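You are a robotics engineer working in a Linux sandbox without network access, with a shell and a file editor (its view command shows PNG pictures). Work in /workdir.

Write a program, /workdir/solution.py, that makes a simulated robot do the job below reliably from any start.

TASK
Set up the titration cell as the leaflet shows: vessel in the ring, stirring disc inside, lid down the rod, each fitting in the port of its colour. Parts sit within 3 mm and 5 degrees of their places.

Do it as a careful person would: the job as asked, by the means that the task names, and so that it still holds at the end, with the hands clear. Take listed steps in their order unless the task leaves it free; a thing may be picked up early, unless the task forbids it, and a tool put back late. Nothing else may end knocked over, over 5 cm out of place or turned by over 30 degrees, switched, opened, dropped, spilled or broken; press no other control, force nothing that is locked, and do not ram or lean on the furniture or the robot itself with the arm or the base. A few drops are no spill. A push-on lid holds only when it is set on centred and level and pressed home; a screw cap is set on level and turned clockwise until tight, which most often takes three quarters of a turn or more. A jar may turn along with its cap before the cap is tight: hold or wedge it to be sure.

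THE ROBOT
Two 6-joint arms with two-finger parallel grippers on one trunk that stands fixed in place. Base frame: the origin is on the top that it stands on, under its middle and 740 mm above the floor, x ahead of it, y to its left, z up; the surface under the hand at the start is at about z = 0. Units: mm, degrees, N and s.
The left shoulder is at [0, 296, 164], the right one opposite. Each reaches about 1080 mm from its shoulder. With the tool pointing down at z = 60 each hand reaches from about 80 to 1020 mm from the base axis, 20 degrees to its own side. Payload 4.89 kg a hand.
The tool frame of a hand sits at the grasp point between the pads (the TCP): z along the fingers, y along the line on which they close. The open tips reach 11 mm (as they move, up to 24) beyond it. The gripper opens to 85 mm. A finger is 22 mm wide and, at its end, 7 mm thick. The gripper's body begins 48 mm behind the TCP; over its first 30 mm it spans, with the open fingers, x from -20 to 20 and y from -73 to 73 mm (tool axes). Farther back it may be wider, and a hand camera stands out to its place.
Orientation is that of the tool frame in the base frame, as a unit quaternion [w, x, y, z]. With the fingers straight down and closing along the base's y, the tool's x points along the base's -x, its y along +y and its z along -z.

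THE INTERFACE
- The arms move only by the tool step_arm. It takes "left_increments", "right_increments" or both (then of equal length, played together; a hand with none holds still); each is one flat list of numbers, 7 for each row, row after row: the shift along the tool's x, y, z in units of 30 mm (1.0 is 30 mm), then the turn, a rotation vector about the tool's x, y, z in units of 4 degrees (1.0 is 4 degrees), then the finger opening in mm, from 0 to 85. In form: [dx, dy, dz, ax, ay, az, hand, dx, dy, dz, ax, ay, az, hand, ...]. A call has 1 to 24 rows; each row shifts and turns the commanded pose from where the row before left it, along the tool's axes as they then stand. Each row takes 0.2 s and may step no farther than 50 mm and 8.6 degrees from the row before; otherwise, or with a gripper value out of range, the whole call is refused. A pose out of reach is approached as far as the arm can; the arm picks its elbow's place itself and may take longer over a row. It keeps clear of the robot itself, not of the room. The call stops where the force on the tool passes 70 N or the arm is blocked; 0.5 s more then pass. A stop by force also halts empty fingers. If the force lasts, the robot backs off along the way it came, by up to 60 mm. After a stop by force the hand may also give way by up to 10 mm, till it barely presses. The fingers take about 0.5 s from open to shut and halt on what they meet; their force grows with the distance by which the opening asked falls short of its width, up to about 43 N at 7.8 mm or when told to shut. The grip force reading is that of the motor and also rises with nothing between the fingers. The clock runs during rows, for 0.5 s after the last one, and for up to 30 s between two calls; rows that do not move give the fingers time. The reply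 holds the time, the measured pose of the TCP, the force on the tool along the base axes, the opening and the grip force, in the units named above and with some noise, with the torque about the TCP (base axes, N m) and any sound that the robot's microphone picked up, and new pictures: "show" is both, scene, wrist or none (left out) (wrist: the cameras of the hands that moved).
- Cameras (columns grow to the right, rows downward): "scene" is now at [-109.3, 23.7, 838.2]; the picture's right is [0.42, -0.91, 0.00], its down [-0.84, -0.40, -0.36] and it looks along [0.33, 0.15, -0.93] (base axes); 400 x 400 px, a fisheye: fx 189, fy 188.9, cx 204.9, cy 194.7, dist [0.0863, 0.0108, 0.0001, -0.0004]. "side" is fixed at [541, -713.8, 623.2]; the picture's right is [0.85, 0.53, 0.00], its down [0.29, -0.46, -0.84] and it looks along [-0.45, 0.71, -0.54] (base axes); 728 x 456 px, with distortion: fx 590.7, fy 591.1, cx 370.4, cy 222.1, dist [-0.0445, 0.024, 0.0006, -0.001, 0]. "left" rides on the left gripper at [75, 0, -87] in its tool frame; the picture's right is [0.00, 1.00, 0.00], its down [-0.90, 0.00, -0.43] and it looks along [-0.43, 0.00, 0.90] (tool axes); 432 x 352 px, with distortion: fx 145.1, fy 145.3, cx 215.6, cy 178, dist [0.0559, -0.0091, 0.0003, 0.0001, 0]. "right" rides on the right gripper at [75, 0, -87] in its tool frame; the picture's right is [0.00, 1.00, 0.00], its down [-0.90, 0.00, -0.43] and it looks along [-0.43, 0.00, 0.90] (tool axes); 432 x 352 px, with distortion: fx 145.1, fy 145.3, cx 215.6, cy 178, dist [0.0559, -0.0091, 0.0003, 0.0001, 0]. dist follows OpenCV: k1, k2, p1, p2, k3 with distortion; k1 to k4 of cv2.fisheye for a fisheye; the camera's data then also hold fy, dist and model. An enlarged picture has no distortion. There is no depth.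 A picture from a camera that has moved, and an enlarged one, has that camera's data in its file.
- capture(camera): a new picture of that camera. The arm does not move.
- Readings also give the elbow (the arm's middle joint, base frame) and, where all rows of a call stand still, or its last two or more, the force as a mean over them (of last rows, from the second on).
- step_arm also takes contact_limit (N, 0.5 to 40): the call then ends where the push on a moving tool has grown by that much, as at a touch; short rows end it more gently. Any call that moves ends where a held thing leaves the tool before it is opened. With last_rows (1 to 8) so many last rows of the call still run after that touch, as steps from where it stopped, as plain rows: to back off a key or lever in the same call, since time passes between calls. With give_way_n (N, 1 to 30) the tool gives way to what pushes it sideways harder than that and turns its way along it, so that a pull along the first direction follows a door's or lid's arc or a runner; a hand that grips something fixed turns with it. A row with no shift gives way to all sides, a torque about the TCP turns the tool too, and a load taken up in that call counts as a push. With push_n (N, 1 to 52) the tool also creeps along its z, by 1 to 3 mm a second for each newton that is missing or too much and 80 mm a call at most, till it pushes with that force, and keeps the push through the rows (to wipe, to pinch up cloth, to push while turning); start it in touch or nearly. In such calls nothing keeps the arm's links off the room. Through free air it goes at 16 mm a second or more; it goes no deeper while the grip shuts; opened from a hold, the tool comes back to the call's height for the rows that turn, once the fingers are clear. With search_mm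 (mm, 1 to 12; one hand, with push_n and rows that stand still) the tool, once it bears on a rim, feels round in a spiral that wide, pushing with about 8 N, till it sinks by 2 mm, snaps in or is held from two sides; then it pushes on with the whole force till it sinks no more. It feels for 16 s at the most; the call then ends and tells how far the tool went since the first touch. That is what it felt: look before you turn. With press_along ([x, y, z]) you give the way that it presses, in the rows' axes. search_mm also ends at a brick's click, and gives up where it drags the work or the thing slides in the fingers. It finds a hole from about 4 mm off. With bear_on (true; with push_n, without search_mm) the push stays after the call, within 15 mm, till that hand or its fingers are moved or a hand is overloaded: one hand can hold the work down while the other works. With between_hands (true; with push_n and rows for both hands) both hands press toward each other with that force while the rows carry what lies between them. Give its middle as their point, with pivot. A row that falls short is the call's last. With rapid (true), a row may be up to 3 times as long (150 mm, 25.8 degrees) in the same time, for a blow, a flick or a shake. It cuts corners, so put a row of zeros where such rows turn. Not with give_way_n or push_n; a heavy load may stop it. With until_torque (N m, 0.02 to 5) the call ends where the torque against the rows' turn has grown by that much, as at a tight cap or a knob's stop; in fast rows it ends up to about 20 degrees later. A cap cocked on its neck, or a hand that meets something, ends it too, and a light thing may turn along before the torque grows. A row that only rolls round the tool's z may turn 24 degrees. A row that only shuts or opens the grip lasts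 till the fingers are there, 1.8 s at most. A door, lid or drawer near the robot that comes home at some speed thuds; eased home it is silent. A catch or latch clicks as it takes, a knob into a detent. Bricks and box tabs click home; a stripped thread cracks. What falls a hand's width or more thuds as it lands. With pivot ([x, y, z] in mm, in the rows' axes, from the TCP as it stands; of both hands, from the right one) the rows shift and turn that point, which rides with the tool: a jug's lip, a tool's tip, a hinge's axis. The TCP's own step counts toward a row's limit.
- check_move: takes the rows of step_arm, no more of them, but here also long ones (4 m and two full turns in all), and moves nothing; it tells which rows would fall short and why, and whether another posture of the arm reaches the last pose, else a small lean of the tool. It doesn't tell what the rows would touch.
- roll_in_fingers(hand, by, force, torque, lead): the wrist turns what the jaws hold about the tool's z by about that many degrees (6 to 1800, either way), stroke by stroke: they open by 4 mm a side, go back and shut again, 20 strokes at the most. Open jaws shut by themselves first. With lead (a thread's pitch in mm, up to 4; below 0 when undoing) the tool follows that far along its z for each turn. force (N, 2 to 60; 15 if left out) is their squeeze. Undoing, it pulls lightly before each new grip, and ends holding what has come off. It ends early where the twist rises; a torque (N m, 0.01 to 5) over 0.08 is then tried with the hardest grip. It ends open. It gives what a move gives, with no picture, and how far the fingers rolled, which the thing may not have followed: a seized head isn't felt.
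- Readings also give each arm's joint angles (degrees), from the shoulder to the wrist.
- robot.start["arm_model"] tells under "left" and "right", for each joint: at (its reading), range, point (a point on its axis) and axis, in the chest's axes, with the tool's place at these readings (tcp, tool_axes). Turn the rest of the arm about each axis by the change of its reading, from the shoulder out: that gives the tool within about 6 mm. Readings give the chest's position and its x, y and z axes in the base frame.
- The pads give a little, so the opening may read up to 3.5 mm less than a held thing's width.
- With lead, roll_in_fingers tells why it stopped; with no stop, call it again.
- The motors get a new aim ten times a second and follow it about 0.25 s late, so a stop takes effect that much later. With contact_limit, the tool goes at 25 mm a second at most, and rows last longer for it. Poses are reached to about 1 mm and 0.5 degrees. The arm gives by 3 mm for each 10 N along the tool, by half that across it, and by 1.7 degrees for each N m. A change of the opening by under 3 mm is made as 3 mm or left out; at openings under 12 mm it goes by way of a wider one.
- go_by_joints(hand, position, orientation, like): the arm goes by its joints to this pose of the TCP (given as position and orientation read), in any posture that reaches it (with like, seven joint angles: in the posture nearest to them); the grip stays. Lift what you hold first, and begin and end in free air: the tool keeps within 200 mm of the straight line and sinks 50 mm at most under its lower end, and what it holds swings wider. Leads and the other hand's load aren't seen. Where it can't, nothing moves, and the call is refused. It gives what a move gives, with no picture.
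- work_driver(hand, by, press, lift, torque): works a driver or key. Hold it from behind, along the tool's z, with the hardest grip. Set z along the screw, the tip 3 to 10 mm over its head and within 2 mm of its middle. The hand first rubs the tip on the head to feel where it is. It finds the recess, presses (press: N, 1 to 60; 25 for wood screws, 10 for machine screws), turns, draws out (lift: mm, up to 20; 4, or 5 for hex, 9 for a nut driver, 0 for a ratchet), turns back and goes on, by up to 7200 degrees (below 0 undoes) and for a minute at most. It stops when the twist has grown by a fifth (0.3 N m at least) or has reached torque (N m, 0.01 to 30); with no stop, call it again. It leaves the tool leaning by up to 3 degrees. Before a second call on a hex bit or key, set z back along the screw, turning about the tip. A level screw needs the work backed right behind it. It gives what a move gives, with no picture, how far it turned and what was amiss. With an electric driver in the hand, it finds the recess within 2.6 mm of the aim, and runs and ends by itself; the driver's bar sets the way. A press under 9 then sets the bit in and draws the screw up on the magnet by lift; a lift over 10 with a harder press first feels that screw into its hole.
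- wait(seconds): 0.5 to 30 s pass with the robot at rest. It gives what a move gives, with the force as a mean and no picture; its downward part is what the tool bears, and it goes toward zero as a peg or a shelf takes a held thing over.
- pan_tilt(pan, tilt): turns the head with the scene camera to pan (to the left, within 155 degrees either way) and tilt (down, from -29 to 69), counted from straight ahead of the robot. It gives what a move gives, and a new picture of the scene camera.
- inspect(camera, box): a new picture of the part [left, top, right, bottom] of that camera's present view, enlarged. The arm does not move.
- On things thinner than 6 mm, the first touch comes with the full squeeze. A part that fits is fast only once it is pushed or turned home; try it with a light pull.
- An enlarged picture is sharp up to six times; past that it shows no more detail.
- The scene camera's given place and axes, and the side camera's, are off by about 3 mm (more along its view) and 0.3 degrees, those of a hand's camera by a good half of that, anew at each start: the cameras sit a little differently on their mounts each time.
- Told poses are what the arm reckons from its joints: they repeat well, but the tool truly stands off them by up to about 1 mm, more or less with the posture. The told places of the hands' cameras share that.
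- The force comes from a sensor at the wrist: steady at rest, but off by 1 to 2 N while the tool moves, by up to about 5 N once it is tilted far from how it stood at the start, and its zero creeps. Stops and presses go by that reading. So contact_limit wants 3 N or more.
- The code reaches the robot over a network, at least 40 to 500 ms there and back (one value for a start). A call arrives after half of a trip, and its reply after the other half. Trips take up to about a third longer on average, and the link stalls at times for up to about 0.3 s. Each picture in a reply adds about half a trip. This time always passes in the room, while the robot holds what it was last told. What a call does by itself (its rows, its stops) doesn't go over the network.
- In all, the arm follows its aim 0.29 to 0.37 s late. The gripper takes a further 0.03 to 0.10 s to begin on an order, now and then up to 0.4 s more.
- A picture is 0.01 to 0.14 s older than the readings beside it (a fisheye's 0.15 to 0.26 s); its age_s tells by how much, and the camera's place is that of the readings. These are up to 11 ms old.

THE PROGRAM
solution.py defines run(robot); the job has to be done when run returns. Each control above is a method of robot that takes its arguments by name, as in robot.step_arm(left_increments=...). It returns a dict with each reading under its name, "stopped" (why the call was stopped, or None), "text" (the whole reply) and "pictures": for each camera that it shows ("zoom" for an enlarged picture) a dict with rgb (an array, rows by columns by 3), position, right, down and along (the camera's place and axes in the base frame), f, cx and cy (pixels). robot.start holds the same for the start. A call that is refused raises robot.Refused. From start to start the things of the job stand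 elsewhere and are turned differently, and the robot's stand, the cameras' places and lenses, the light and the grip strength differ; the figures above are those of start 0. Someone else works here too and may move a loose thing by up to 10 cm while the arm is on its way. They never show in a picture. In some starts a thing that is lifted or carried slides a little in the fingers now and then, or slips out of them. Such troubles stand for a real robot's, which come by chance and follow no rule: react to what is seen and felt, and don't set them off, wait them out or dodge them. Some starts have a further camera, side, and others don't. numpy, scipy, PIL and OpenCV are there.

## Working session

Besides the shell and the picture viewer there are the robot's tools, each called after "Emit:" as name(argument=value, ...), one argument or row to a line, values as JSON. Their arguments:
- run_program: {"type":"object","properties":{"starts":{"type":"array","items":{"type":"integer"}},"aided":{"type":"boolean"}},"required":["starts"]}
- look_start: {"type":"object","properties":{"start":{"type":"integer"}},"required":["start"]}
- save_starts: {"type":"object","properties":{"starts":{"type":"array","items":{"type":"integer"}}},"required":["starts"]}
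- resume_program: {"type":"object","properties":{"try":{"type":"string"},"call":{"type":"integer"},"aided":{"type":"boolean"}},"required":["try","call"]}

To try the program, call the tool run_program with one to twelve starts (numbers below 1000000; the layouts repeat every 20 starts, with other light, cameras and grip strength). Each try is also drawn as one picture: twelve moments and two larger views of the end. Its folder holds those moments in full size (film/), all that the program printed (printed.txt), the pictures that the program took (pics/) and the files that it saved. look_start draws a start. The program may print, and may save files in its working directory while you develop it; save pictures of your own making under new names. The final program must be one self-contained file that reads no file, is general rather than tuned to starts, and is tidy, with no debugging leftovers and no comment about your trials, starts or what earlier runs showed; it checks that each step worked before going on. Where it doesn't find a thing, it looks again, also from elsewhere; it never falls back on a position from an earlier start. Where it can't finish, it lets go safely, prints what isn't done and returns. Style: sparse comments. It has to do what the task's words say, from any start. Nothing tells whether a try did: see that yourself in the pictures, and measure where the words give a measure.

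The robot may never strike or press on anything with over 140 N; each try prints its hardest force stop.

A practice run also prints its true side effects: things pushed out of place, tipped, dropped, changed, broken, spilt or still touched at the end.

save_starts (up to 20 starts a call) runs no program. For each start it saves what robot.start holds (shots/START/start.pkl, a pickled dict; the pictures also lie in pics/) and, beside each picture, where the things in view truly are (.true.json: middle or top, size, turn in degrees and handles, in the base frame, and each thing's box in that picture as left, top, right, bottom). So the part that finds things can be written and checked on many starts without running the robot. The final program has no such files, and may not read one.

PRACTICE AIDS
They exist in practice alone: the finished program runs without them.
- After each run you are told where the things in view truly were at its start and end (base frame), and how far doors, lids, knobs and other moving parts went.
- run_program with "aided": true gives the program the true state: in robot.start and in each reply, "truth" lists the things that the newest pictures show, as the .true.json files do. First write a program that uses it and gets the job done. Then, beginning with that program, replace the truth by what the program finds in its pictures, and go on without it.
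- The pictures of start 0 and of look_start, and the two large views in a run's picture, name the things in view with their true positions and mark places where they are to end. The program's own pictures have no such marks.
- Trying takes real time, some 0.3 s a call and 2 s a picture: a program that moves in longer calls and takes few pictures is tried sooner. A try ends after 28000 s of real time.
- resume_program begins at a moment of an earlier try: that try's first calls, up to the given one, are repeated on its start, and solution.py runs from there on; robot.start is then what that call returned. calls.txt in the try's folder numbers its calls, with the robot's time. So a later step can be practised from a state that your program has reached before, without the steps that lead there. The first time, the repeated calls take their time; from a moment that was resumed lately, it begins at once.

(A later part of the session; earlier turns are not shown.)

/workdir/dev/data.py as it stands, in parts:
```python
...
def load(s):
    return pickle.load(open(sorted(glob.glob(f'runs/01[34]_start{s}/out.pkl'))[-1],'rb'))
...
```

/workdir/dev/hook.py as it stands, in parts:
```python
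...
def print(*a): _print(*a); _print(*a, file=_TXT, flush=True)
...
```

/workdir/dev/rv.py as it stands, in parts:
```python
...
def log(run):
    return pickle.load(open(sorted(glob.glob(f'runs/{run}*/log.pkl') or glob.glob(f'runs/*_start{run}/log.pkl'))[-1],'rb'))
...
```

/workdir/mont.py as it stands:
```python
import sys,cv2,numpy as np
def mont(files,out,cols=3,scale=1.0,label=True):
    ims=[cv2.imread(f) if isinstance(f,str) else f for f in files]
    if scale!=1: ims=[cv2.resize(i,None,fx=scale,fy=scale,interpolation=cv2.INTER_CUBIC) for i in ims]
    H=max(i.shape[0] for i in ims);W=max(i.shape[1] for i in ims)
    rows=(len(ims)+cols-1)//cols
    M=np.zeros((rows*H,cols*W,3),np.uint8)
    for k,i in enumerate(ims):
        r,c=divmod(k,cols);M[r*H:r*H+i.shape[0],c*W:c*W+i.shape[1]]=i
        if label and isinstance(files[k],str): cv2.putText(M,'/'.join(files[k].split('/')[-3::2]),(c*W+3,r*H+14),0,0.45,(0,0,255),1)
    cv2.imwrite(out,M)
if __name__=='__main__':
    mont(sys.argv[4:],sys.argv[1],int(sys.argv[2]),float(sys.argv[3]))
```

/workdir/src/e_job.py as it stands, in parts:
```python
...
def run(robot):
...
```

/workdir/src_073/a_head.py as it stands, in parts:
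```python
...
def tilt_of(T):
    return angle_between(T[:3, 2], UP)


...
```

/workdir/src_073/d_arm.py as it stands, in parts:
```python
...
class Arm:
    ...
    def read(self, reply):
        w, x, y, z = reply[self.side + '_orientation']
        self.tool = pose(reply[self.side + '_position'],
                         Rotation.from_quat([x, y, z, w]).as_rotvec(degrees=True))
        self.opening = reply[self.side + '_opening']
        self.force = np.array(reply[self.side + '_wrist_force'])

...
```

```bash
cd /workdir; grep -H "shows_cell\|disc_strayed\|SHORT" runs/075_*/log.txt | sed -E 's/runs.075_start//; s/.log.txt//; s/array//g' | cut -c1-170; for r in 075_start71 074_start71 073_start51 071_start111; do echo == $r; sed -n '/locate stirring/,/lower stirring/p' runs/$r/log.txt | grep -v "sight_load\|scan\|find_cell\|insert\|fit#" | cut -c1-140 | head -24; done
```

```text
63:[211   376] disc_strayed False [ 1.1 -0.8  0. ] g0.75/0.00 #184 cell [405.7 -18.6] truth [([407., -20.,  55.]), ([406., -18.,  86.])] (0.6s)
67:[211   439] disc_strayed False [-0.5 -0.4  0.5] g0.70/0.00 #187 cell [ 265.5 -192.4] truth [([ 265., -193.,   55.]), ([ 266., -192.,   86.])] (0.6s)
71:[ 20    90] shows_cell NO [133.9  -4.8   0.   -0.    0.  -73.4] g[0.63, 0.59, 0.56, 0.59] rod -0.02 v[3, 4, 5, 6] (0.0s)
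71:[ 37   128] shows_cell NO [133.9  -4.9   0.    0.    0.  -83.3] g[0.62, 0.62, 0.57, 0.62] rod 0.02 v[11, 12, 13, 14] (0.0s)
71:[308   630] disc_strayed False [-0.6  0.6 -0.6] g0.50/0.24 #373 cell [134.4  -4.9] truth [([135.,  -5.,  55.]), ([134.,  -5.,  86.])] (0.5s)
74:[255   437] disc_strayed False [ 0.1 -0.8  1. ] g0.43/0.00 #276 cell [101.7 -14.2] truth [([101., -14.,  55.]), ([101., -14.,  86.])] (0.4s)
76:[230   404] disc_strayed False [ 0.8 -0.6 -0.1] g0.72/0.00 #187 cell [226.4 -72.5] truth [([226., -74.,  55.]), ([226., -73.,  86.])] (0.6s)
77:[212   371] disc_strayed False [ 0.5 -0.9  0.1] g0.66/0.00 #187 cell [ 274.5 -163.7] truth [([ 274., -163.,   55.]), ([ 273., -163.,   86.])] (0.5s)
== 075_start71
[102   254] locate stirring disc [188.3 328.4   8.8   0.    0.    0. ] g0.86 #132 (4.2s)
[103   254] reaches left hand would fall short: row 3 (row 3: the arm would meet the robot's body; short by 11.0 mm and 0.0 degrees; no clea
[104   254] plan_grasp stirring disc bite 5.0 tool [192.2 326.1  36.8] tilt 30 lean 30 roll -22 swing -5/60 (0.8s)
[111   277]       truth stirring disc base [198. 366.   5.] -46.0 0
[111   277] play stopped in row 2 (left hand): the held thing left the tool; the comman {} at [191.4 326.2  36.5] F [-0.7, -0.3, 0.8] (0.0s)
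stirring disc: the fingers did not close on it
[125   302] locate stirring disc [198.1 365.7   2.8   0.    0.    0. ] g0.95 #210 (9.9s)
[126   302] plan_grasp stirring disc bite 5.0 tool [202.5 364.6  30.8] tilt 30 lean 30 roll -23 swing 11/60 (0.6s)
[133   325] take stirring disc opening 22.1 held [-10.3   0.   25.9  19.4 148.7   5.4] (0.0s)
[134   327]       truth stirring disc HAND [-9.4  0.3 24.2] -46.0 0
[136   332]       truth stirring disc HAND [-9.4  0.1 24.3] -42.0 30
[142   338] free_spot [253.8 248.4   8. ] (0.1s)
[143   338] easiest [257.8 247.3  35.6] tilt 30 roll -2 (0.1s)
[144   342]       truth stirring disc HAND [-9.2  0.1 23.9] -46.0 0
[147   352] play stopped in row 8 (left hand): TOUCH {'contact_limit': 5} at [258.  248.3  38.8] F [-0.4, -0.4, 1.4] (0.0s)
[149   356]       truth stirring disc base [254. 249.  13.] -46.0 0
[149   356] release 40 -> 40.3 (0.0s)
[155   365] offset_from_seat stirring disc None g0.29 #224 (0.6s)
[159   372] locate stirring disc [253.9 249.6  10.2   0.    0.    0. ] g0.97 #294 (4.1s)
[160   372] plan_grasp stirring disc bite 6.5 tool [253.9 249.6  35.9] tilt 0 lean 0 roll -20 swing -10/60 (3.3s)
[167   397] take stirring disc opening 21.1 held [  0.7   0.   26.1  46.6 173.7  -0. ] (0.0s)
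[168   399]       truth stirring disc HAND [ 0.3  0.1 22.8] -46.0 0
[183   421] lower stirring disc left 0.7 xy [0.2 0.1] F [0.2, 0.2, 0.2] (0.0s)
== 074_start71
[ 68   160] locate stirring disc [188.6 328.3   8.2   0.    0.    0. ] g0.86 #108 (4.7s)
[ 69   160] reaches left hand would fall short: row 3 (row 3: the arm would meet the robot's body; short by 10.0 mm and 0.0 degrees; no clea
[ 70   160] plan_grasp stirring disc bite 5.0 tool [192.5 326.   36.3] tilt 30 lean 30 roll -22 swing -5/60 (0.8s)
[ 77   184]       truth stirring disc base [189. 328.  11.] -29.0 90
[ 77   184]       truth cell parts holder base [209. 218.   4.] -93.0 0
stirring disc: the fingers did not close on it
[ 91   209] locate stirring disc [186.7 324.   11.6 -46.9  80.1  47.5] g0.62 #186 (10.7s)
[ 91   209] plan_grasp NONE (1.7s)
[ 92   209] reaches left hand would fall short: row 4 (row 4: the arm would meet the robot's body; short by 31.0 mm and 0.0 degrees; another
[ 93   209] easiest [194.7 369.9  32.2] tilt 30 roll -24 (0.2s)
[ 97   230]       truth stirring disc base [186. 329.  11.] -29.0 90
[ 97   230] play stopped in row 14 (left hand): the force on the tool changed by as muc {'contact_limit': 5} at [200.8 325.2  42.2] F [0.5, 
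[ 99   235]       truth stirring disc base [182. 340.   5.] -52.0 180
[104   243] locate stirring disc [182.  340.5   2.    0.    0.    0. ] g0.94 #256 (4.1s)
[105   243] plan_grasp stirring disc bite 4.5 tool [183.1 336.1  30.1] tilt 30 lean 30 roll -50 swing -21/60 (1.1s)
[112   268] take stirring disc opening 21.6 held [-11.3   0.   27.2  93.7 123.   25.4] (0.0s)
[113   269]       truth stirring disc HAND [-9.9 -0.2 25.4] -53.0 179
[115   274]       truth stirring disc HAND [-10.4  -0.2  24.4] -22.0 150
[120   280] free_spot [254.1 248.4   8. ] (0.1s)
[121   280] easiest [257.7 247.4  37.2] tilt 30 roll -2 (0.1s)
[122   283]       truth stirring disc HAND [-10.   -0.   24.1] 7.0 179
[125   294] play stopped in row 8 (left hand): TOUCH {'contact_limit': 5} at [257.6 247.5  39.6] F [-0.4, -0.3, 0.7] (0.0s)
[127   297]       truth stirring disc base [254. 248.  13.] 7.0 180
[127   297] release 40 -> 40.0 (0.0s)
== 073_start51
[ 85   177] locate stirring disc [187.5 324.9   6.  -26.6  28.5  83.1] g0.86 #120 (4.5s)
[ 86   177] plan_grasp stirring disc bite 7.5 tool [187.2 320.4  31.6] tilt 39 lean 75 roll -50 swing -37/60 (1.3s)
[ 93   204] take stirring disc opening 21.6 held [ -11.2    0.    22.5 -142.7    0.1 -109.6] (0.0s)
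[ 94   206]       truth stirring disc HAND [-7.2  0.2 23.1] 23.0 37
[ 96   211]       truth stirring disc HAND [-7.2  0.4 23.1] 47.0 76
[101   217] free_spot [253.1 238.6   8. ] (0.1s)
[102   217] easiest [262.3 236.1  37.6] tilt 42 roll -1 (0.1s)
[103   221]       truth stirring disc HAND [-7.3 -0.3 22.8] 103.0 34
[106   232] play stopped in row 8 (left hand): TOUCH {'contact_limit': 5} at [261.4 236.1  39.4] F [-1.6, -0.5, -0.3] (0.0s)
[108   236]       truth stirring disc base [254. 239.  13.] 110.0 0
[108   236] release 40 -> 40.4 (0.0s)
[114   246] offset_from_seat stirring disc None g0.26 #134 (0.7s)
[118   254] locate stirring disc [253.9 239.5   8.7   0.    0.    0. ] g0.95 #204 (4.5s)
[119   254] plan_grasp stirring disc bite 6.0 tool [253.9 239.5  34.5] tilt 0 lean 0 roll -2 swing -13/60 (3.6s)
[126   280] take stirring disc opening 22.1 held [   1.     0.    25.7  -23.4 -178.4   -0.2] (0.0s)
[127   282]       truth stirring disc HAND [ 0.6  0.  21.6] 110.0 0
[142   306] lower stirring disc left 0.5 xy [0.4 0. ] F [0.3, 0.6, -0.3] (0.0s)
== 071_start111
[ 84   176] locate stirring disc [187.9 324.6   5.1 -26.8  28.3  84. ] g0.82 #120 (4.0s)
[ 85   176] plan_grasp stirring disc bite 7.0 tool [192.6 320.4  30.8] tilt 41 lean 75 roll -48 swing -28/60 (1.1s)
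[ 92   202] take stirring disc opening 21.1 held [-13.1   0.   22.5 135.   18.2 103.2] (0.0s)
[ 97   212] SOUND heard: thud
[ 97   212] play stopped in row 4 (left hand): the held thing left the tool; the comman {} at [285.9 218.3 272.9] F [-1.0, 0.3, 0.1] (0.0s)
[ 98   214] release 40 -> 39.9 (0.0s)
stirring disc: it slipped out of the fingers
[102   219] offset_from_seat stirring disc None g0.14 #134 (0.7s)
[118   253] locate stirring disc [238.4 269.    9.9   0.    0.    0. ] g0.92 #280 (12.8s)
[119   253] plan_grasp stirring disc bite 5.5 tool [239.9 268.6  36.5] tilt 5 lean 5 roll -8 swing -7/60 (2.2s)
[126   278] take stirring disc opening 22.1 held [ -2.    0.   27.5  22.8 173.5   1.2] (0.0s)
[142   304] lower stirring disc left 0.2 xy [0.6 0.3] F [-0.1, 0.1, 0.9] (0.0s)
```

```bash
cd /workdir && cat > dev/t35.py <<'E'
exec(open('dev/rv.py').read().split("if __name__")[0])
rows=[]
for d in sorted(glob.glob('runs/0[4-7]*/log.pkl')):
    L=pickle.load(open(d,'rb')); G={}
    for k,f in enumerate(L.get('fits',[])):
        if f['who']=='fit_disc': G.setdefault(tuple(f['views']),[]).append(k)
    for n,(v,ks) in enumerate(G.items()):
        flat=L['fits'][ks[-1]]; kb=max(ks[:-1],key=lambda k:L['fits'][k]['g']); b=L['fits'][kb]
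        if max(b['g'],flat['g'])<0.5: continue
        t=tilt_of(b['T']); t=min(t,180-t); run=d.split('/')[1]
        rows.append((b['g']-flat['g'],run,int(run.split('start')[1])%20,n,t,b['g'],flat['g'],flat['T'][2,3],kb,ks[-1]))
print(len(rows))
for r in sorted(rows):
    if r[4]>6 or r[0]>0.02: print('%.2f %s L%d n%d tilt %.0f g%.2f flat %.2f z%.1f #%d #%d'%r)
print('flat grades of the rest',np.percentile([r[6] for r in rows if r[4]<=6],[0,5,50]))
E
python dev/t35.py
```

```text
111
-0.00 062_start88 L8 n0 tilt 6 g0.91 flat 0.91 z7.6 #44 #108
0.00 075_start63 L3 n0 tilt 7 g0.92 flat 0.92 z9.6 #40 #108
0.00 071_start109 L9 n0 tilt 10 g0.91 flat 0.91 z9.7 #39 #108
0.00 072_start74 L14 n0 tilt 6 g0.92 flat 0.92 z8.0 #43 #108
0.01 073_start56 L16 n0 tilt 8 g0.92 flat 0.91 z8.4 #39 #108
0.01 062_start70 L10 n0 tilt 7 g0.92 flat 0.91 z9.4 #39 #108
0.01 062_start83 L3 n0 tilt 7 g0.91 flat 0.91 z9.7 #51 #120
0.01 071_start108 L8 n0 tilt 7 g0.94 flat 0.94 z10.4 #39 #108
0.01 056_start64 L4 n0 tilt 7 g0.92 flat 0.92 z7.9 #52 #121
0.01 072_start74 L14 n1 tilt 7 g0.94 flat 0.93 z8.4 #117 #186
0.01 072_start69 L9 n0 tilt 9 g0.95 flat 0.94 z9.8 #55 #120
0.01 075_start71 L11 n2 tilt 8 g0.97 flat 0.96 z10.2 #225 #294
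0.01 044_start71 L11 n2 tilt 8 g0.96 flat 0.96 z10.0 #203 #273
0.01 044_start74 L14 n1 tilt 11 g0.92 flat 0.91 z9.8 #126 #194
0.01 062_start95 L15 n0 tilt 9 g0.88 flat 0.87 z10.1 #41 #108
0.01 073_start49 L9 n0 tilt 13 g0.89 flat 0.88 z11.2 #44 #108
0.01 071_start102 L2 n0 tilt 8 g0.95 flat 0.94 z10.2 #39 #108
0.01 056_start62 L2 n0 tilt 8 g0.96 flat 0.94 z9.9 #40 #109
0.01 071_start117 L17 n0 tilt 14 g0.93 flat 0.92 z9.7 #41 #108
0.01 062_start91 L11 n2 tilt 13 g0.95 flat 0.94 z9.2 #211 #276
0.01 073_start54 L14 n2 tilt 10 g0.94 flat 0.92 z10.6 #201 #270
0.01 065_start65 L5 n0 tilt 8 g0.96 flat 0.95 z9.2 #507 #576
0.01 074_start77 L17 n0 tilt 12 g0.94 flat 0.93 z7.0 #54 #120
0.01 060_start65 L5 n0 tilt 7 g0.96 flat 0.95 z9.2 #39 #108
0.01 071_start108 L8 n2 tilt 13 g0.92 flat 0.91 z1.5 #203 #268
0.01 074_start67 L7 n0 tilt 6 g0.94 flat 0.92 z9.3 #39 #108
0.01 065_start67 L7 n0 tilt 7 g0.95 flat 0.93 z9.9 #361 #430
0.01 074_start71 L11 n2 tilt 12 g0.94 flat 0.93 z2.0 #193 #256
0.02 074_start71 L11 n3 tilt 8 g0.97 flat 0.96 z10.3 #271 #340
0.02 062_start91 L11 n1 tilt 11 g0.95 flat 0.93 z9.8 #125 #192
0.02 064_start72 L12 n0 tilt 8 g0.95 flat 0.93 z10.5 #74 #142
0.02 075_start74 L14 n1 tilt 8 g0.93 flat 0.92 z7.8 #131 #200
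0.02 071_start107 L7 n0 tilt 10 g0.94 flat 0.93 z9.9 #51 #120
0.02 044_start61 L1 n0 tilt 8 g0.94 flat 0.93 z9.2 #40 #109
0.02 044_start60 L0 n1 tilt 9 g0.93 flat 0.91 z8.5 #124 #194
0.02 071_start101 L1 n0 tilt 12 g0.93 flat 0.91 z8.9 #41 #108
0.02 071_start116 L16 n0 tilt 6 g0.96 flat 0.95 z8.6 #45 #108
0.02 064_start64 L4 n0 tilt 7 g0.93 flat 0.91 z9.1 #219 #287
0.02 073_start57 L17 n0 tilt 6 g0.87 flat 0.85 z9.4 #40 #108
0.02 044_start63 L3 n0 tilt 8 g0.94 flat 0.93 z10.1 #39 #109
0.02 060_start67 L7 n0 tilt 7 g0.94 flat 0.92 z9.6 #40 #108
0.02 073_start43 L3 n0 tilt 8 g0.95 flat 0.93 z10.2 #39 #108
0.02 075_start71 L11 n1 tilt 11 g0.95 flat 0.93 z2.8 #148 #210
0.02 072_start62 L2 n0 tilt 5 g0.95 flat 0.93 z10.2 #45 #108
0.02 061_start67 L7 n0 tilt 7 g0.94 flat 0.92 z9.9 #39 #108
0.02 062_start97 L17 n0 tilt 8 g0.95 flat 0.93 z10.8 #39 #108
0.02 044_start71 L11 n1 tilt 11 g0.96 flat 0.93 z2.2 #125 #188
0.02 074_start71 L11 n0 tilt 33 g0.86 flat 0.84 z8.2 #59 #108
0.02 064_start67 L7 n0 tilt 7 g0.94 flat 0.92 z9.5 #919 #988
0.02 073_start42 L2 n0 tilt 8 g0.94 flat 0.92 z9.1 #39 #108
0.02 060_start64 L4 n0 tilt 9 g0.94 flat 0.91 z9.1 #43 #108
0.02 073_start47 L7 n0 tilt 8 g0.92 flat 0.89 z8.0 #52 #120
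0.02 063_start62 L2 n0 tilt 9 g0.95 flat 0.93 z9.9 #484 #553
0.02 062_start80 L0 n1 tilt 9 g0.94 flat 0.91 z9.0 #126 #192
0.03 075_start71 L11 n0 tilt 36 g0.86 flat 0.83 z8.8 #101 #132
0.03 073_start51 L11 n1 tilt 7 g0.95 flat 0.92 z8.7 #135 #204
0.03 061_start64 L4 n0 tilt 10 g0.93 flat 0.90 z9.0 #43 #108
0.03 062_start94 L14 n1 tilt 8 g0.94 flat 0.91 z10.4 #136 #204
0.03 067_start74 L14 n1 tilt 6 g0.93 flat 0.91 z7.0 #124 #192
0.03 075_start77 L17 n0 tilt 7 g0.95 flat 0.92 z7.3 #39 #108
0.03 044_start71 L11 n0 tilt 36 g0.85 flat 0.83 z8.0 #78 #109
0.03 056_start67 L7 n0 tilt 7 g0.94 flat 0.91 z9.6 #40 #109
0.03 071_start114 L14 n1 tilt 10 g0.90 flat 0.87 z9.6 #123 #192
0.03 071_start100 L0 n1 tilt 8 g0.94 flat 0.91 z8.3 #123 #192
0.03 057_start64 L4 n0 tilt 8 g0.94 flat 0.90 z8.4 #39 #109
0.04 067_start67 L7 n0 tilt 9 g0.95 flat 0.91 z10.3 #43 #108
0.04 073_start41 L1 n0 tilt 10 g0.91 flat 0.88 z8.8 #42 #108
0.05 071_start111 L11 n0 tilt 35 g0.82 flat 0.77 z0.9 #73 #120
0.07 073_start51 L11 n0 tilt 36 g0.86 flat 0.80 z8.5 #60 #120
0.09 062_start91 L11 n0 tilt 35 g0.90 flat 0.81 z2.6 #48 #108
0.24 074_start71 L11 n1 tilt 89 g0.62 flat 0.38 z9.0 #180 #186
0.30 065_start76 L16 n16 tilt 85 g0.51 flat 0.21 z1.4 #1434 #1443
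0.31 073_start40 L0 n0 tilt 90 g0.65 flat 0.34 z-2.4 #102 #108
0.34 071_start100 L0 n0 tilt 89 g0.66 flat 0.32 z-6.7 #103 #108
0.37 062_start80 L0 n0 tilt 90 g0.65 flat 0.29 z-9.3 #102 #108
0.38 044_start60 L0 n0 tilt 90 g0.68 flat 0.30 z-0.8 #95 #109
0.44 065_start76 L16 n18 tilt 82 g0.53 flat 0.09 z9.5 #1570 #1583
flat grades of the rest [0.89 0.91 0.93]
```

```bash
cd /workdir && ls && wc -l src/* && cat build.sh && grep -n "def fit_disc" -A60 src/*.py | head -120
```

```text
__pycache__
build.sh
dev
mkdrop.sh
mkshift.sh
mont.py
pics
runs
shots
solution.py
src
src_030
src_039
src_056
src_062
src_070
src_073
start0
v
   87 src/a_head.py
  177 src/b_shapes.py
  305 src/c_vision.py
  228 src/d_arm.py
  761 src/e_job.py
 1558 total
#!/bin/bash
cd /workdir
cat src/*.py > solution.py
if [ "$1" = dev ]; then cat dev/hook.py >> solution.py; fi
python -m py_compile solution.py && wc -l solution.py
src/e_job.py:39:def fit_disc(middle, views):
src/e_job.py-40-    """Tries every attitude; a tilt has to fit clearly better than lying flat."""
src/e_job.py-41-    guesses = [pose(middle) @ T @ pose(-DISC.head) for T in ATTITUDES if tilt_of(T) < 91]
src/e_job.py-42-    T, value = best_fit(DISC.shape, guesses, views, (2, 2, 3, 5, 5, 5))
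src/e_job.py-43-    flat = fit(DISC.shape, pose(apply(T, DISC.head) - DISC.head), views, (2, 2, 3, 0, 0, 0))
src/e_job.py-44-    return flat if flat[1] > value - 0.05 else (T, value)
src/e_job.py-45-
src/e_job.py-46-
src/e_job.py-47-def fit_fallen(part, head, views):
src/e_job.py-48-    """The same for a part that has fallen, and most likely lies on its side."""
src/e_job.py-49-    guesses = [pose(head) @ T @ pose(-part.head) for T in ATTITUDES]
src/e_job.py-50-    lying = [T for T in guesses if abs(tilt_of(T) - 90) < 1]
src/e_job.py-51-    flat = best_fit(part.shape, lying, views, (5, 5, 8, 0, 0, 8))
src/e_job.py-52-    T, value = best_fit(part.shape, guesses, views, (4, 4, 8, 8, 8, 8))
src/e_job.py-53-    T, value = flat if flat[1] > value - 0.1 else (T, value)
src/e_job.py-54-    if part is VESSEL:   # only its white graduation tells one end from the other
src/e_job.py-55-        T = max(T, T @ rise(part.top) @ pitch(180), key=lambda U: sum(
src/e_job.py-56-            view.sample('light', view.project(apply(U, GRADUATION))[None]).sum() for view in views))
src/e_job.py-57-    return T, value
src/e_job.py-58-
src/e_job.py-59-
src/e_job.py-60-def fit_loose(part, guess, views):
src/e_job.py-61-    if part is DISC:
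src/e_job.py-62-        return fit_disc(apply(guess, part.head), views)
src/e_job.py-63-    if part is not LID and tilt_of(guess) > 45:
src/e_job.py-64-        return fit_fallen(part, apply(guess, part.head), views)
src/e_job.py-65-    return fit_standing(part, guess, views)
src/e_job.py-66-
src/e_job.py-67-
src/e_job.py-68-def settled(part, T):
src/e_job.py-69-    """T without what the fit cannot tell: a slight tilt, and a round part's turn."""
src/e_job.py-70-    middle, axis = apply(T, part.shape.middle), T[:3, 2]
src/e_job.py-71-    if part is DISC and axis[2] < 0:
src/e_job.py-72-        axis = -axis
src/e_job.py-73-    tilt, way = angle_between(UP, axis), np.degrees(np.arctan2(axis[1], axis[0]))
src/e_job.py-74-    if tilt < 4:
src/e_job.py-75-        tilt = way = 0
src/e_job.py-76-    turn = heading_of(T) - way if part is LID else 0
src/e_job.py-77-    return pose(middle) @ spin(way) @ pitch(tilt) @ spin(turn) @ pose(-part.shape.middle)
src/e_job.py-78-
src/e_job.py-79-
src/e_job.py-80-def ways_to_hold(part, tilt):
src/e_job.py-81-    """Poses of the part in the tool frame, each with a cost."""
src/e_job.py-82-    if part is LID:
src/e_job.py-83-        turns = {side + off: abs(off) / 10 + (side == 90)
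src/e_job.py-84-                 for side in (90, 270) for off in (0, 15, -15, 30, -30)}
src/e_job.py-85-    else:
src/e_job.py-86-        turns = dict.fromkeys(range(0, 360, 15), 0)
src/e_job.py-87-    steep = part is not LID and tilt > (0 if part is DISC else 30)
src/e_job.py-88-    for turn, cost in turns.items():
src/e_job.py-89-        for lean in LEANS + (STEEP_LEANS if steep else ()):
src/e_job.py-90-            for shift in (0, 5, -5) if part is DISC else (0,):
src/e_job.py-91-                yield (pose((shift, 0, 0)) @ inv(part.hold(turn, lean)),
src/e_job.py-92-                       cost + min(abs(lean), 45) / 8 + abs(shift) / 5)
src/e_job.py-93-
src/e_job.py-94-
src/e_job.py-95-def off_flat(part, held):
src/e_job.py-96-    """How far the part is from lying flat while the fingers point down."""
src/e_job.py-97-    lean = np.degrees(np.arctan2(held[0, 2], held[2, 2]))
src/e_job.py-98-    return wrap(2 * (lean if part is DISC else lean - 90)) / 2
src/e_job.py-99-
```

```bash
cd /workdir && cat src/a_head.py src/b_shapes.py
```

```text
"""Sets up the titration cell: vessel, stirring disc, lid and the four fittings.

Things are found by matching outlines and colours of simple models in the hand
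cameras' pictures. Poses are 4 x 4 matrices in the base frame; mm and degrees.
"""
import itertools

import cv2
import numpy as np
from numpy.linalg import inv, norm
from scipy.spatial.transform import Rotation

UP = np.array([0.0, 0.0, 1.0])


class Trouble(Exception):
    """A step did not go as planned; it may be tried again."""


class Lost(Trouble):
    """A search of the whole table did not turn the thing up."""


# ---------------------------------------------------------------- geometry

def pose(place=(0, 0, 0), turn=(0, 0, 0)):
    T = np.eye(4)
    T[:3, :3] = Rotation.from_rotvec(np.array(turn, float), degrees=True).as_matrix()
    T[:3, 3] = place
    return T


def turn_of(T):
    return Rotation.from_matrix(T[:3, :3]).as_rotvec(degrees=True)


def spin(angle):
    return pose(turn=(0, 0, angle))


def pitch(angle):
    return pose(turn=(0, angle, 0))


def rise(height):
    return pose((0, 0, height))


def apply(T, points):
    return np.asarray(points, float) @ T[:3, :3].T + T[:3, 3]


def unit(v):
    return v / np.maximum(norm(v, axis=-1, keepdims=True), 1e-9)


def distances(points, others):
    """From each point to the nearest of the others."""
    return norm(points[:, None] - others, axis=2).min(1)


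def angle_between(a, b):
    return np.degrees(np.arctan2(norm(np.cross(a, b)), np.dot(a, b)))


def tilt_of(T):
    return angle_between(T[:3, 2], UP)


def heading_of(T):
    return np.degrees(np.arctan2(T[1, 0] - T[0, 1], T[0, 0] + T[1, 1]))


def wrap(angle):
    return (angle + 180) % 360 - 180


def grid(xs, ys, z):
    x, y = np.meshgrid(xs, ys)
    return np.dstack([x, y, np.full(x.shape, z)])


def circle(radius, z, count, x=0.0, y=0.0):
    a = (np.arange(count) + 0.5) * 2 * np.pi / count
    return np.c_[x + radius * np.cos(a), y + radius * np.sin(a), np.full(count, z)]


# ------------------------------------------------------------------ models

class Shape:
    """A thing made of upright cylinders (x, y, radius, bottom, top), in its own frame.

    rings are the circles (x, y, radius, z) that show as edges, paint lists
    (colour, points, weight), and hiders are other things' cylinders that stand in the way.
    A hollow thing has a mouth (radius, z) through which its inside shows.
    """

    def __init__(self, walls, rings, paint, middle, hiders=(), mouth=None):
        self.walls, self.rings, self.paint = list(walls), list(rings), list(paint)
        self.middle, self.hiders, self.mouth = np.array(middle, float), list(hiders), mouth
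        loops = [circle(r, z, int(12 + 1.5 * r), x, y) for x, y, r, z in self.rings]
        self.edges = np.vstack(loops)
        self.tangents = np.vstack([unit(np.cross(UP, loop - loop.mean(0))) for loop in loops])
        self.skin = np.vstack([circle(r, z, int(8 + r), x, y) for x, y, r, z0, z1 in self.walls
                               for z in np.linspace(z0, z1, 2 + int((z1 - z0) / 6))])

    def behind(self, hiders):
        hiders = self.hiders + list(hiders)
        return Shape(self.walls, self.rings, self.paint, self.middle, hiders, self.mouth)

    def shifted(self, by):
        dx, dy, dz = by
        return Shape([(x + dx, y + dy, r, z0 + dz, z1 + dz) for x, y, r, z0, z1 in self.walls],
                     [(x + dx, y + dy, r, z + dz) for x, y, r, z in self.rings],
                     [(colour, np.add(spots, by), weight) for colour, spots, weight in self.paint],
                     self.middle + by)

    def outline(self, eye):
        """Points and tangents of the edges that can be seen from the eye."""
        points, tangents = [self.edges], [self.tangents]
        for x, y, r, z0, z1 in self.walls:
            away = np.hypot(eye[0] - x, eye[1] - y)
            if away > 1.2 * r and z1 - z0 > 5:
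                z = np.linspace(z0 + 1.5, z1 - 1.5, 2 + int((z1 - z0) / 4))
                for side in (-1, 1):
                    a = np.arctan2(eye[1] - y, eye[0] - x) + side * np.arccos(r / away)
                    points.append(np.outer(z, UP) + (x + r * np.cos(a), y + r * np.sin(a), 0))
                    tangents.append(np.tile(UP, (len(z), 1)))
        points, tangents = np.vstack(points), np.vstack(tangents)
        keep = ~self.hides(points, eye)
        return points[keep], tangents[keep]

    def hides(self, points, eye):
        hidden = np.zeros(len(points), bool)
        way = eye - points
        flat = (way[:, :2] ** 2).sum(1) + 1e-9
        for x, y, r, z0, z1 in self.walls + self.hiders:
            a, b = ((z - points[:, 2]) / (way[:, 2] + 1e-9) for z in (z0 + 0.2, z1 - 0.2))
            first, last = np.maximum(np.minimum(a, b), 0), np.minimum(np.maximum(a, b), 1)
            start = points[:, :2] - (x, y)
            t = np.clip(-(start * way[:, :2]).sum(1) / flat, first, last)
            hidden |= (first < last) & (norm(start + t[:, None] * way[:, :2], axis=1) < r - 0.2)
        if self.mouth and eye[2] > self.mouth[1]:
            r, z = self.mouth
            outlets = points + way * (z - points[:, 2:]) / way[:, 2:]
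            hidden &= norm([points[:, :2], outlets[:, :2]], axis=2).max(0) > r + 0.2
        return hidden


def lathe(walls, rings, paint, middle, mouth=None):
    return Shape([(0, 0) + wall for wall in walls], [(0, 0) + ring for ring in rings], paint,
                 (0, 0, middle), mouth=mouth)


def fitting(colour, walls, rings, painted):
    radius = walls[0][0]
    inner = np.vstack([circle(0.7 * radius, z, 6) for z in painted])
    outer = circle(2.2 * radius, painted[0], 12)
    return lathe(walls, rings, [(colour, inner, 1.4), (colour, outer, -1)], walls[0][2] / 2)


def finger_reach(opening):
    """How far the finger tips reach beyond the TCP."""
    return 24 - 57 * (1 - np.sqrt(1 - (opening / 114 - 0.1) ** 2))


def hand_boxes(opening):
    """Boxes (low corner, high corner) around the hand in its tool frame; the camera's last."""
    h, tip = opening / 2, finger_reach(opening)
    finger = [((-11, h, tip - 38), (11, h + 8, tip)),
              ((-13.5, h + 5, tip - 42), (13.5, h + 14, tip - 18)),
              ((-14, h, tip - 56), (14, min(h + 32, 73), tip - 42)),
              ((-20, min(h, 12), -48), (20, min(h + 45, 73), tip - 56))]
    both = [box for a, b in finger for box in ((a, b), ((a[0], -b[1], a[2]), (b[0], -a[1], b[2])))]
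    body = [((-20, -73, -78), (20, 73, -48)), ((-42, -62, -280), (42, 62, -78))]
    return np.array(both + body + [((38, -25, -112), (98, 25, -68))], float)


class Part:
    """A part with the way to hold it and its seat in the stand's frame.

    It is pinched across its width at a height on its axis, with the tips overlap beyond
    that point, and let go by opening slack wider. It travels entry from the mouth of
    its seat to the seat, the last drop of that on its own.
    """

    def __init__(self, name, shape, width, pinch, overlap, seat, entry, slack=8, drop=0):
        self.name, self.shape, self.seat = name, shape, pose(seat)
        self.width, self.pinch, self.overlap = width, pinch, overlap
        self.entry, self.slack, self.drop = entry, slack, drop
        self.gape = min(85, width + 14 + width // 5)
        self.top, self.head = shape.edges[:, 2].max(), np.mean(shape.walls[0][3:]) * UP
        self.socketed = shape.behind([(0, 0, 40, -70, 0)])
        self.shaded = Shape(shape.walls, shape.rings, [], shape.middle, mouth=shape.mouth)
        ends = [wall[3:] for wall in shape.walls if abs(2 * wall[2] - width) < 2.5]
        self.waist = np.outer(np.arange(np.min(ends), np.max(ends), 0.5), UP)

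    def hold(self, turn, lean):
        """The tool's pose in the part's frame."""
        return (rise(self.pinch) @ spin(turn) @ pitch(180 + lean)
                @ rise(self.overlap - finger_reach(self.width)))

    def bite(self, held):
        """The length along which the pads bear on it."""
        x, _, z = apply(held, self.waist).T
        return 0.5 * np.sum((np.abs(x) < 10.5) & (np.abs(z - finger_reach(self.width) + 19) < 17.5))


# The stand's frame lies on the table under the ring's middle, with y towards the rod.
ROD, ROD_TOP, STAND_TOP, RIM_TOP, LID_TOP = 66.0, 160.0, 46.0, 126.0, 138.0
RACK_TOP, TRAY_TOP = 74.0, 8.0
PORTS = {'red': (-12.5, -12.5), 'yellow': (12.5, -12.5),
         'blue': (-12.5, 12.5), 'green': (12.5, 12.5)}

POST = lathe([(5, STAND_TOP, ROD_TOP - 1.5)], [(3.5, ROD_TOP), (5, STAND_TOP)], [], 100)
POST = POST.shifted((0, ROD, 0))
STAND = Shape(
    walls=[(0, 0, 38, STAND_TOP, 61)] + POST.walls,
    rings=[(0, 0, 38, 61), (0, 0, 38, STAND_TOP), (0, 0, 32.7, 61)] + POST.rings,
    paint=[('teal', circle(35.3, 61, 16), 0.9), ('teal', circle(47, 50, 12), -0.7),
           ('light', [(x, y, STAND_TOP) for x in (-38, -22, 22, 38) for y in (58, 74)], 0.8),
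           ('light', [(x, y, STAND_TOP) for x in (-38, -22, 22, 38) for y in (-68, -80)], -0.8)],
    middle=(0, 0, 61))
STAND_BASE = np.array([(x, y, z) for x in range(-50, 51, 10) for y in range(-56, 85, 10)
                       for z in (10, 22, 34, STAND_TOP) if z == STAND_TOP or abs(x) == 50
                       or y in (-56, 84)])

VESSEL = Part('vessel', lathe(
    [(30, 0.5, 80)], [(30, 80), (27, 79), (30, 0.5), (26.85, 4)],
    [('glass', np.vstack([circle(12, 70, 6), circle(26, 78, 16), circle(20, 30, 8)]), 1.4),
     ('glass', circle(44, 70, 16), -0.7)], 45, mouth=(27, 80)),
    width=60, pinch=63, overlap=16, seat=(0, 0, STAND_TOP), entry=15, slack=22)
GRADUATION = np.vstack([circle(30, z, 36) for z in (25, 37, 49)])
DISC = Part('stirring disc', lathe(
    [(11, 1, 9), (10, 0, 10)], [(10, 10), (11, 9), (11, 6), (11, 4), (11, 1), (10, 0)], [], 5),
    width=22, pinch=5, overlap=6, seat=(0, 0, 50), entry=RIM_TOP - 50, slack=3.5, drop=56)
DISC_FACE = lathe([(10, 9, 10)], [(10, 10)], [], 5)
LID = Part('lid', Shape(
    [(0, 0, 35, -12, -0.3), (0, ROD, 12, -12, 7.7), (0, 0, 26, -19, -15)],
    [xy + (r, 0) for xy in PORTS.values() for r in (10.87, 6.4)]
    + [(0, 0, 35, -0.3), (0, ROD, 12, 7.7), (0, ROD, 5.45, 7.7)],
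    [(colour, circle(8.6, 0, 8, *xy), 0.3) for colour, xy in PORTS.items()],
    (0, 0, -6)).shifted((0, -ROD, 0)),
    width=24, pinch=-2, overlap=9, seat=(0, ROD, LID_TOP), entry=34)
PLUG = Part('septum plug', fitting(
    'red', [(7.8, 0, 17.8), (5, -13, 0)],
    [(7.8, 0), (7.5, 17.8), (4.1, 18.1), (5, -13)], (16, 11, 6)),
    width=16, pinch=11, overlap=8, seat=PORTS['red'] + (LID_TOP,), entry=14)
TIP = Part('dosing tip', fitting(
    'yellow', [(6.9, 0, 31.5), (2.9, 31.5, 35.4), (5, -16, 0), (1.9, -56.5, -17)],
    [(6.9, 0.7), (6.9, 31.5), (2.9, 35.4), (5, -16), (1.9, -56.5)], (28, 19, 10)),
    width=14, pinch=21, overlap=9, seat=PORTS['yellow'] + (LID_TOP,), entry=58)
ELECTRODE = Part('platinum electrode', fitting(
    'blue', [(7.5, 0, 44), (4, 44, 50), (4.7, -57, 0)],
    [(7.5, 0), (7.5, 44), (3.7, 49.6), (4.7, -57)], (40, 24, 8)),
    width=15, pinch=34, overlap=10, seat=PORTS['blue'] + (LID_TOP,), entry=61)
TUBE = Part('drying tube', fitting(
    'green', [(8.3, 58, 69.5), (8, 0, 58), (5, -14.5, 0)],
    [(8, 0), (8, 11.3), (8.3, 58), (8.3, 69.5), (6.5, 71.6), (5, -14.5)], (70, 63, 5)),
    width=17, pinch=58, overlap=12, seat=PORTS['green'] + (LID_TOP,), entry=16)
FITTINGS = [PLUG, TIP, ELECTRODE, TUBE]
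PARTS = [VESSEL, DISC, LID] + FITTINGS
```

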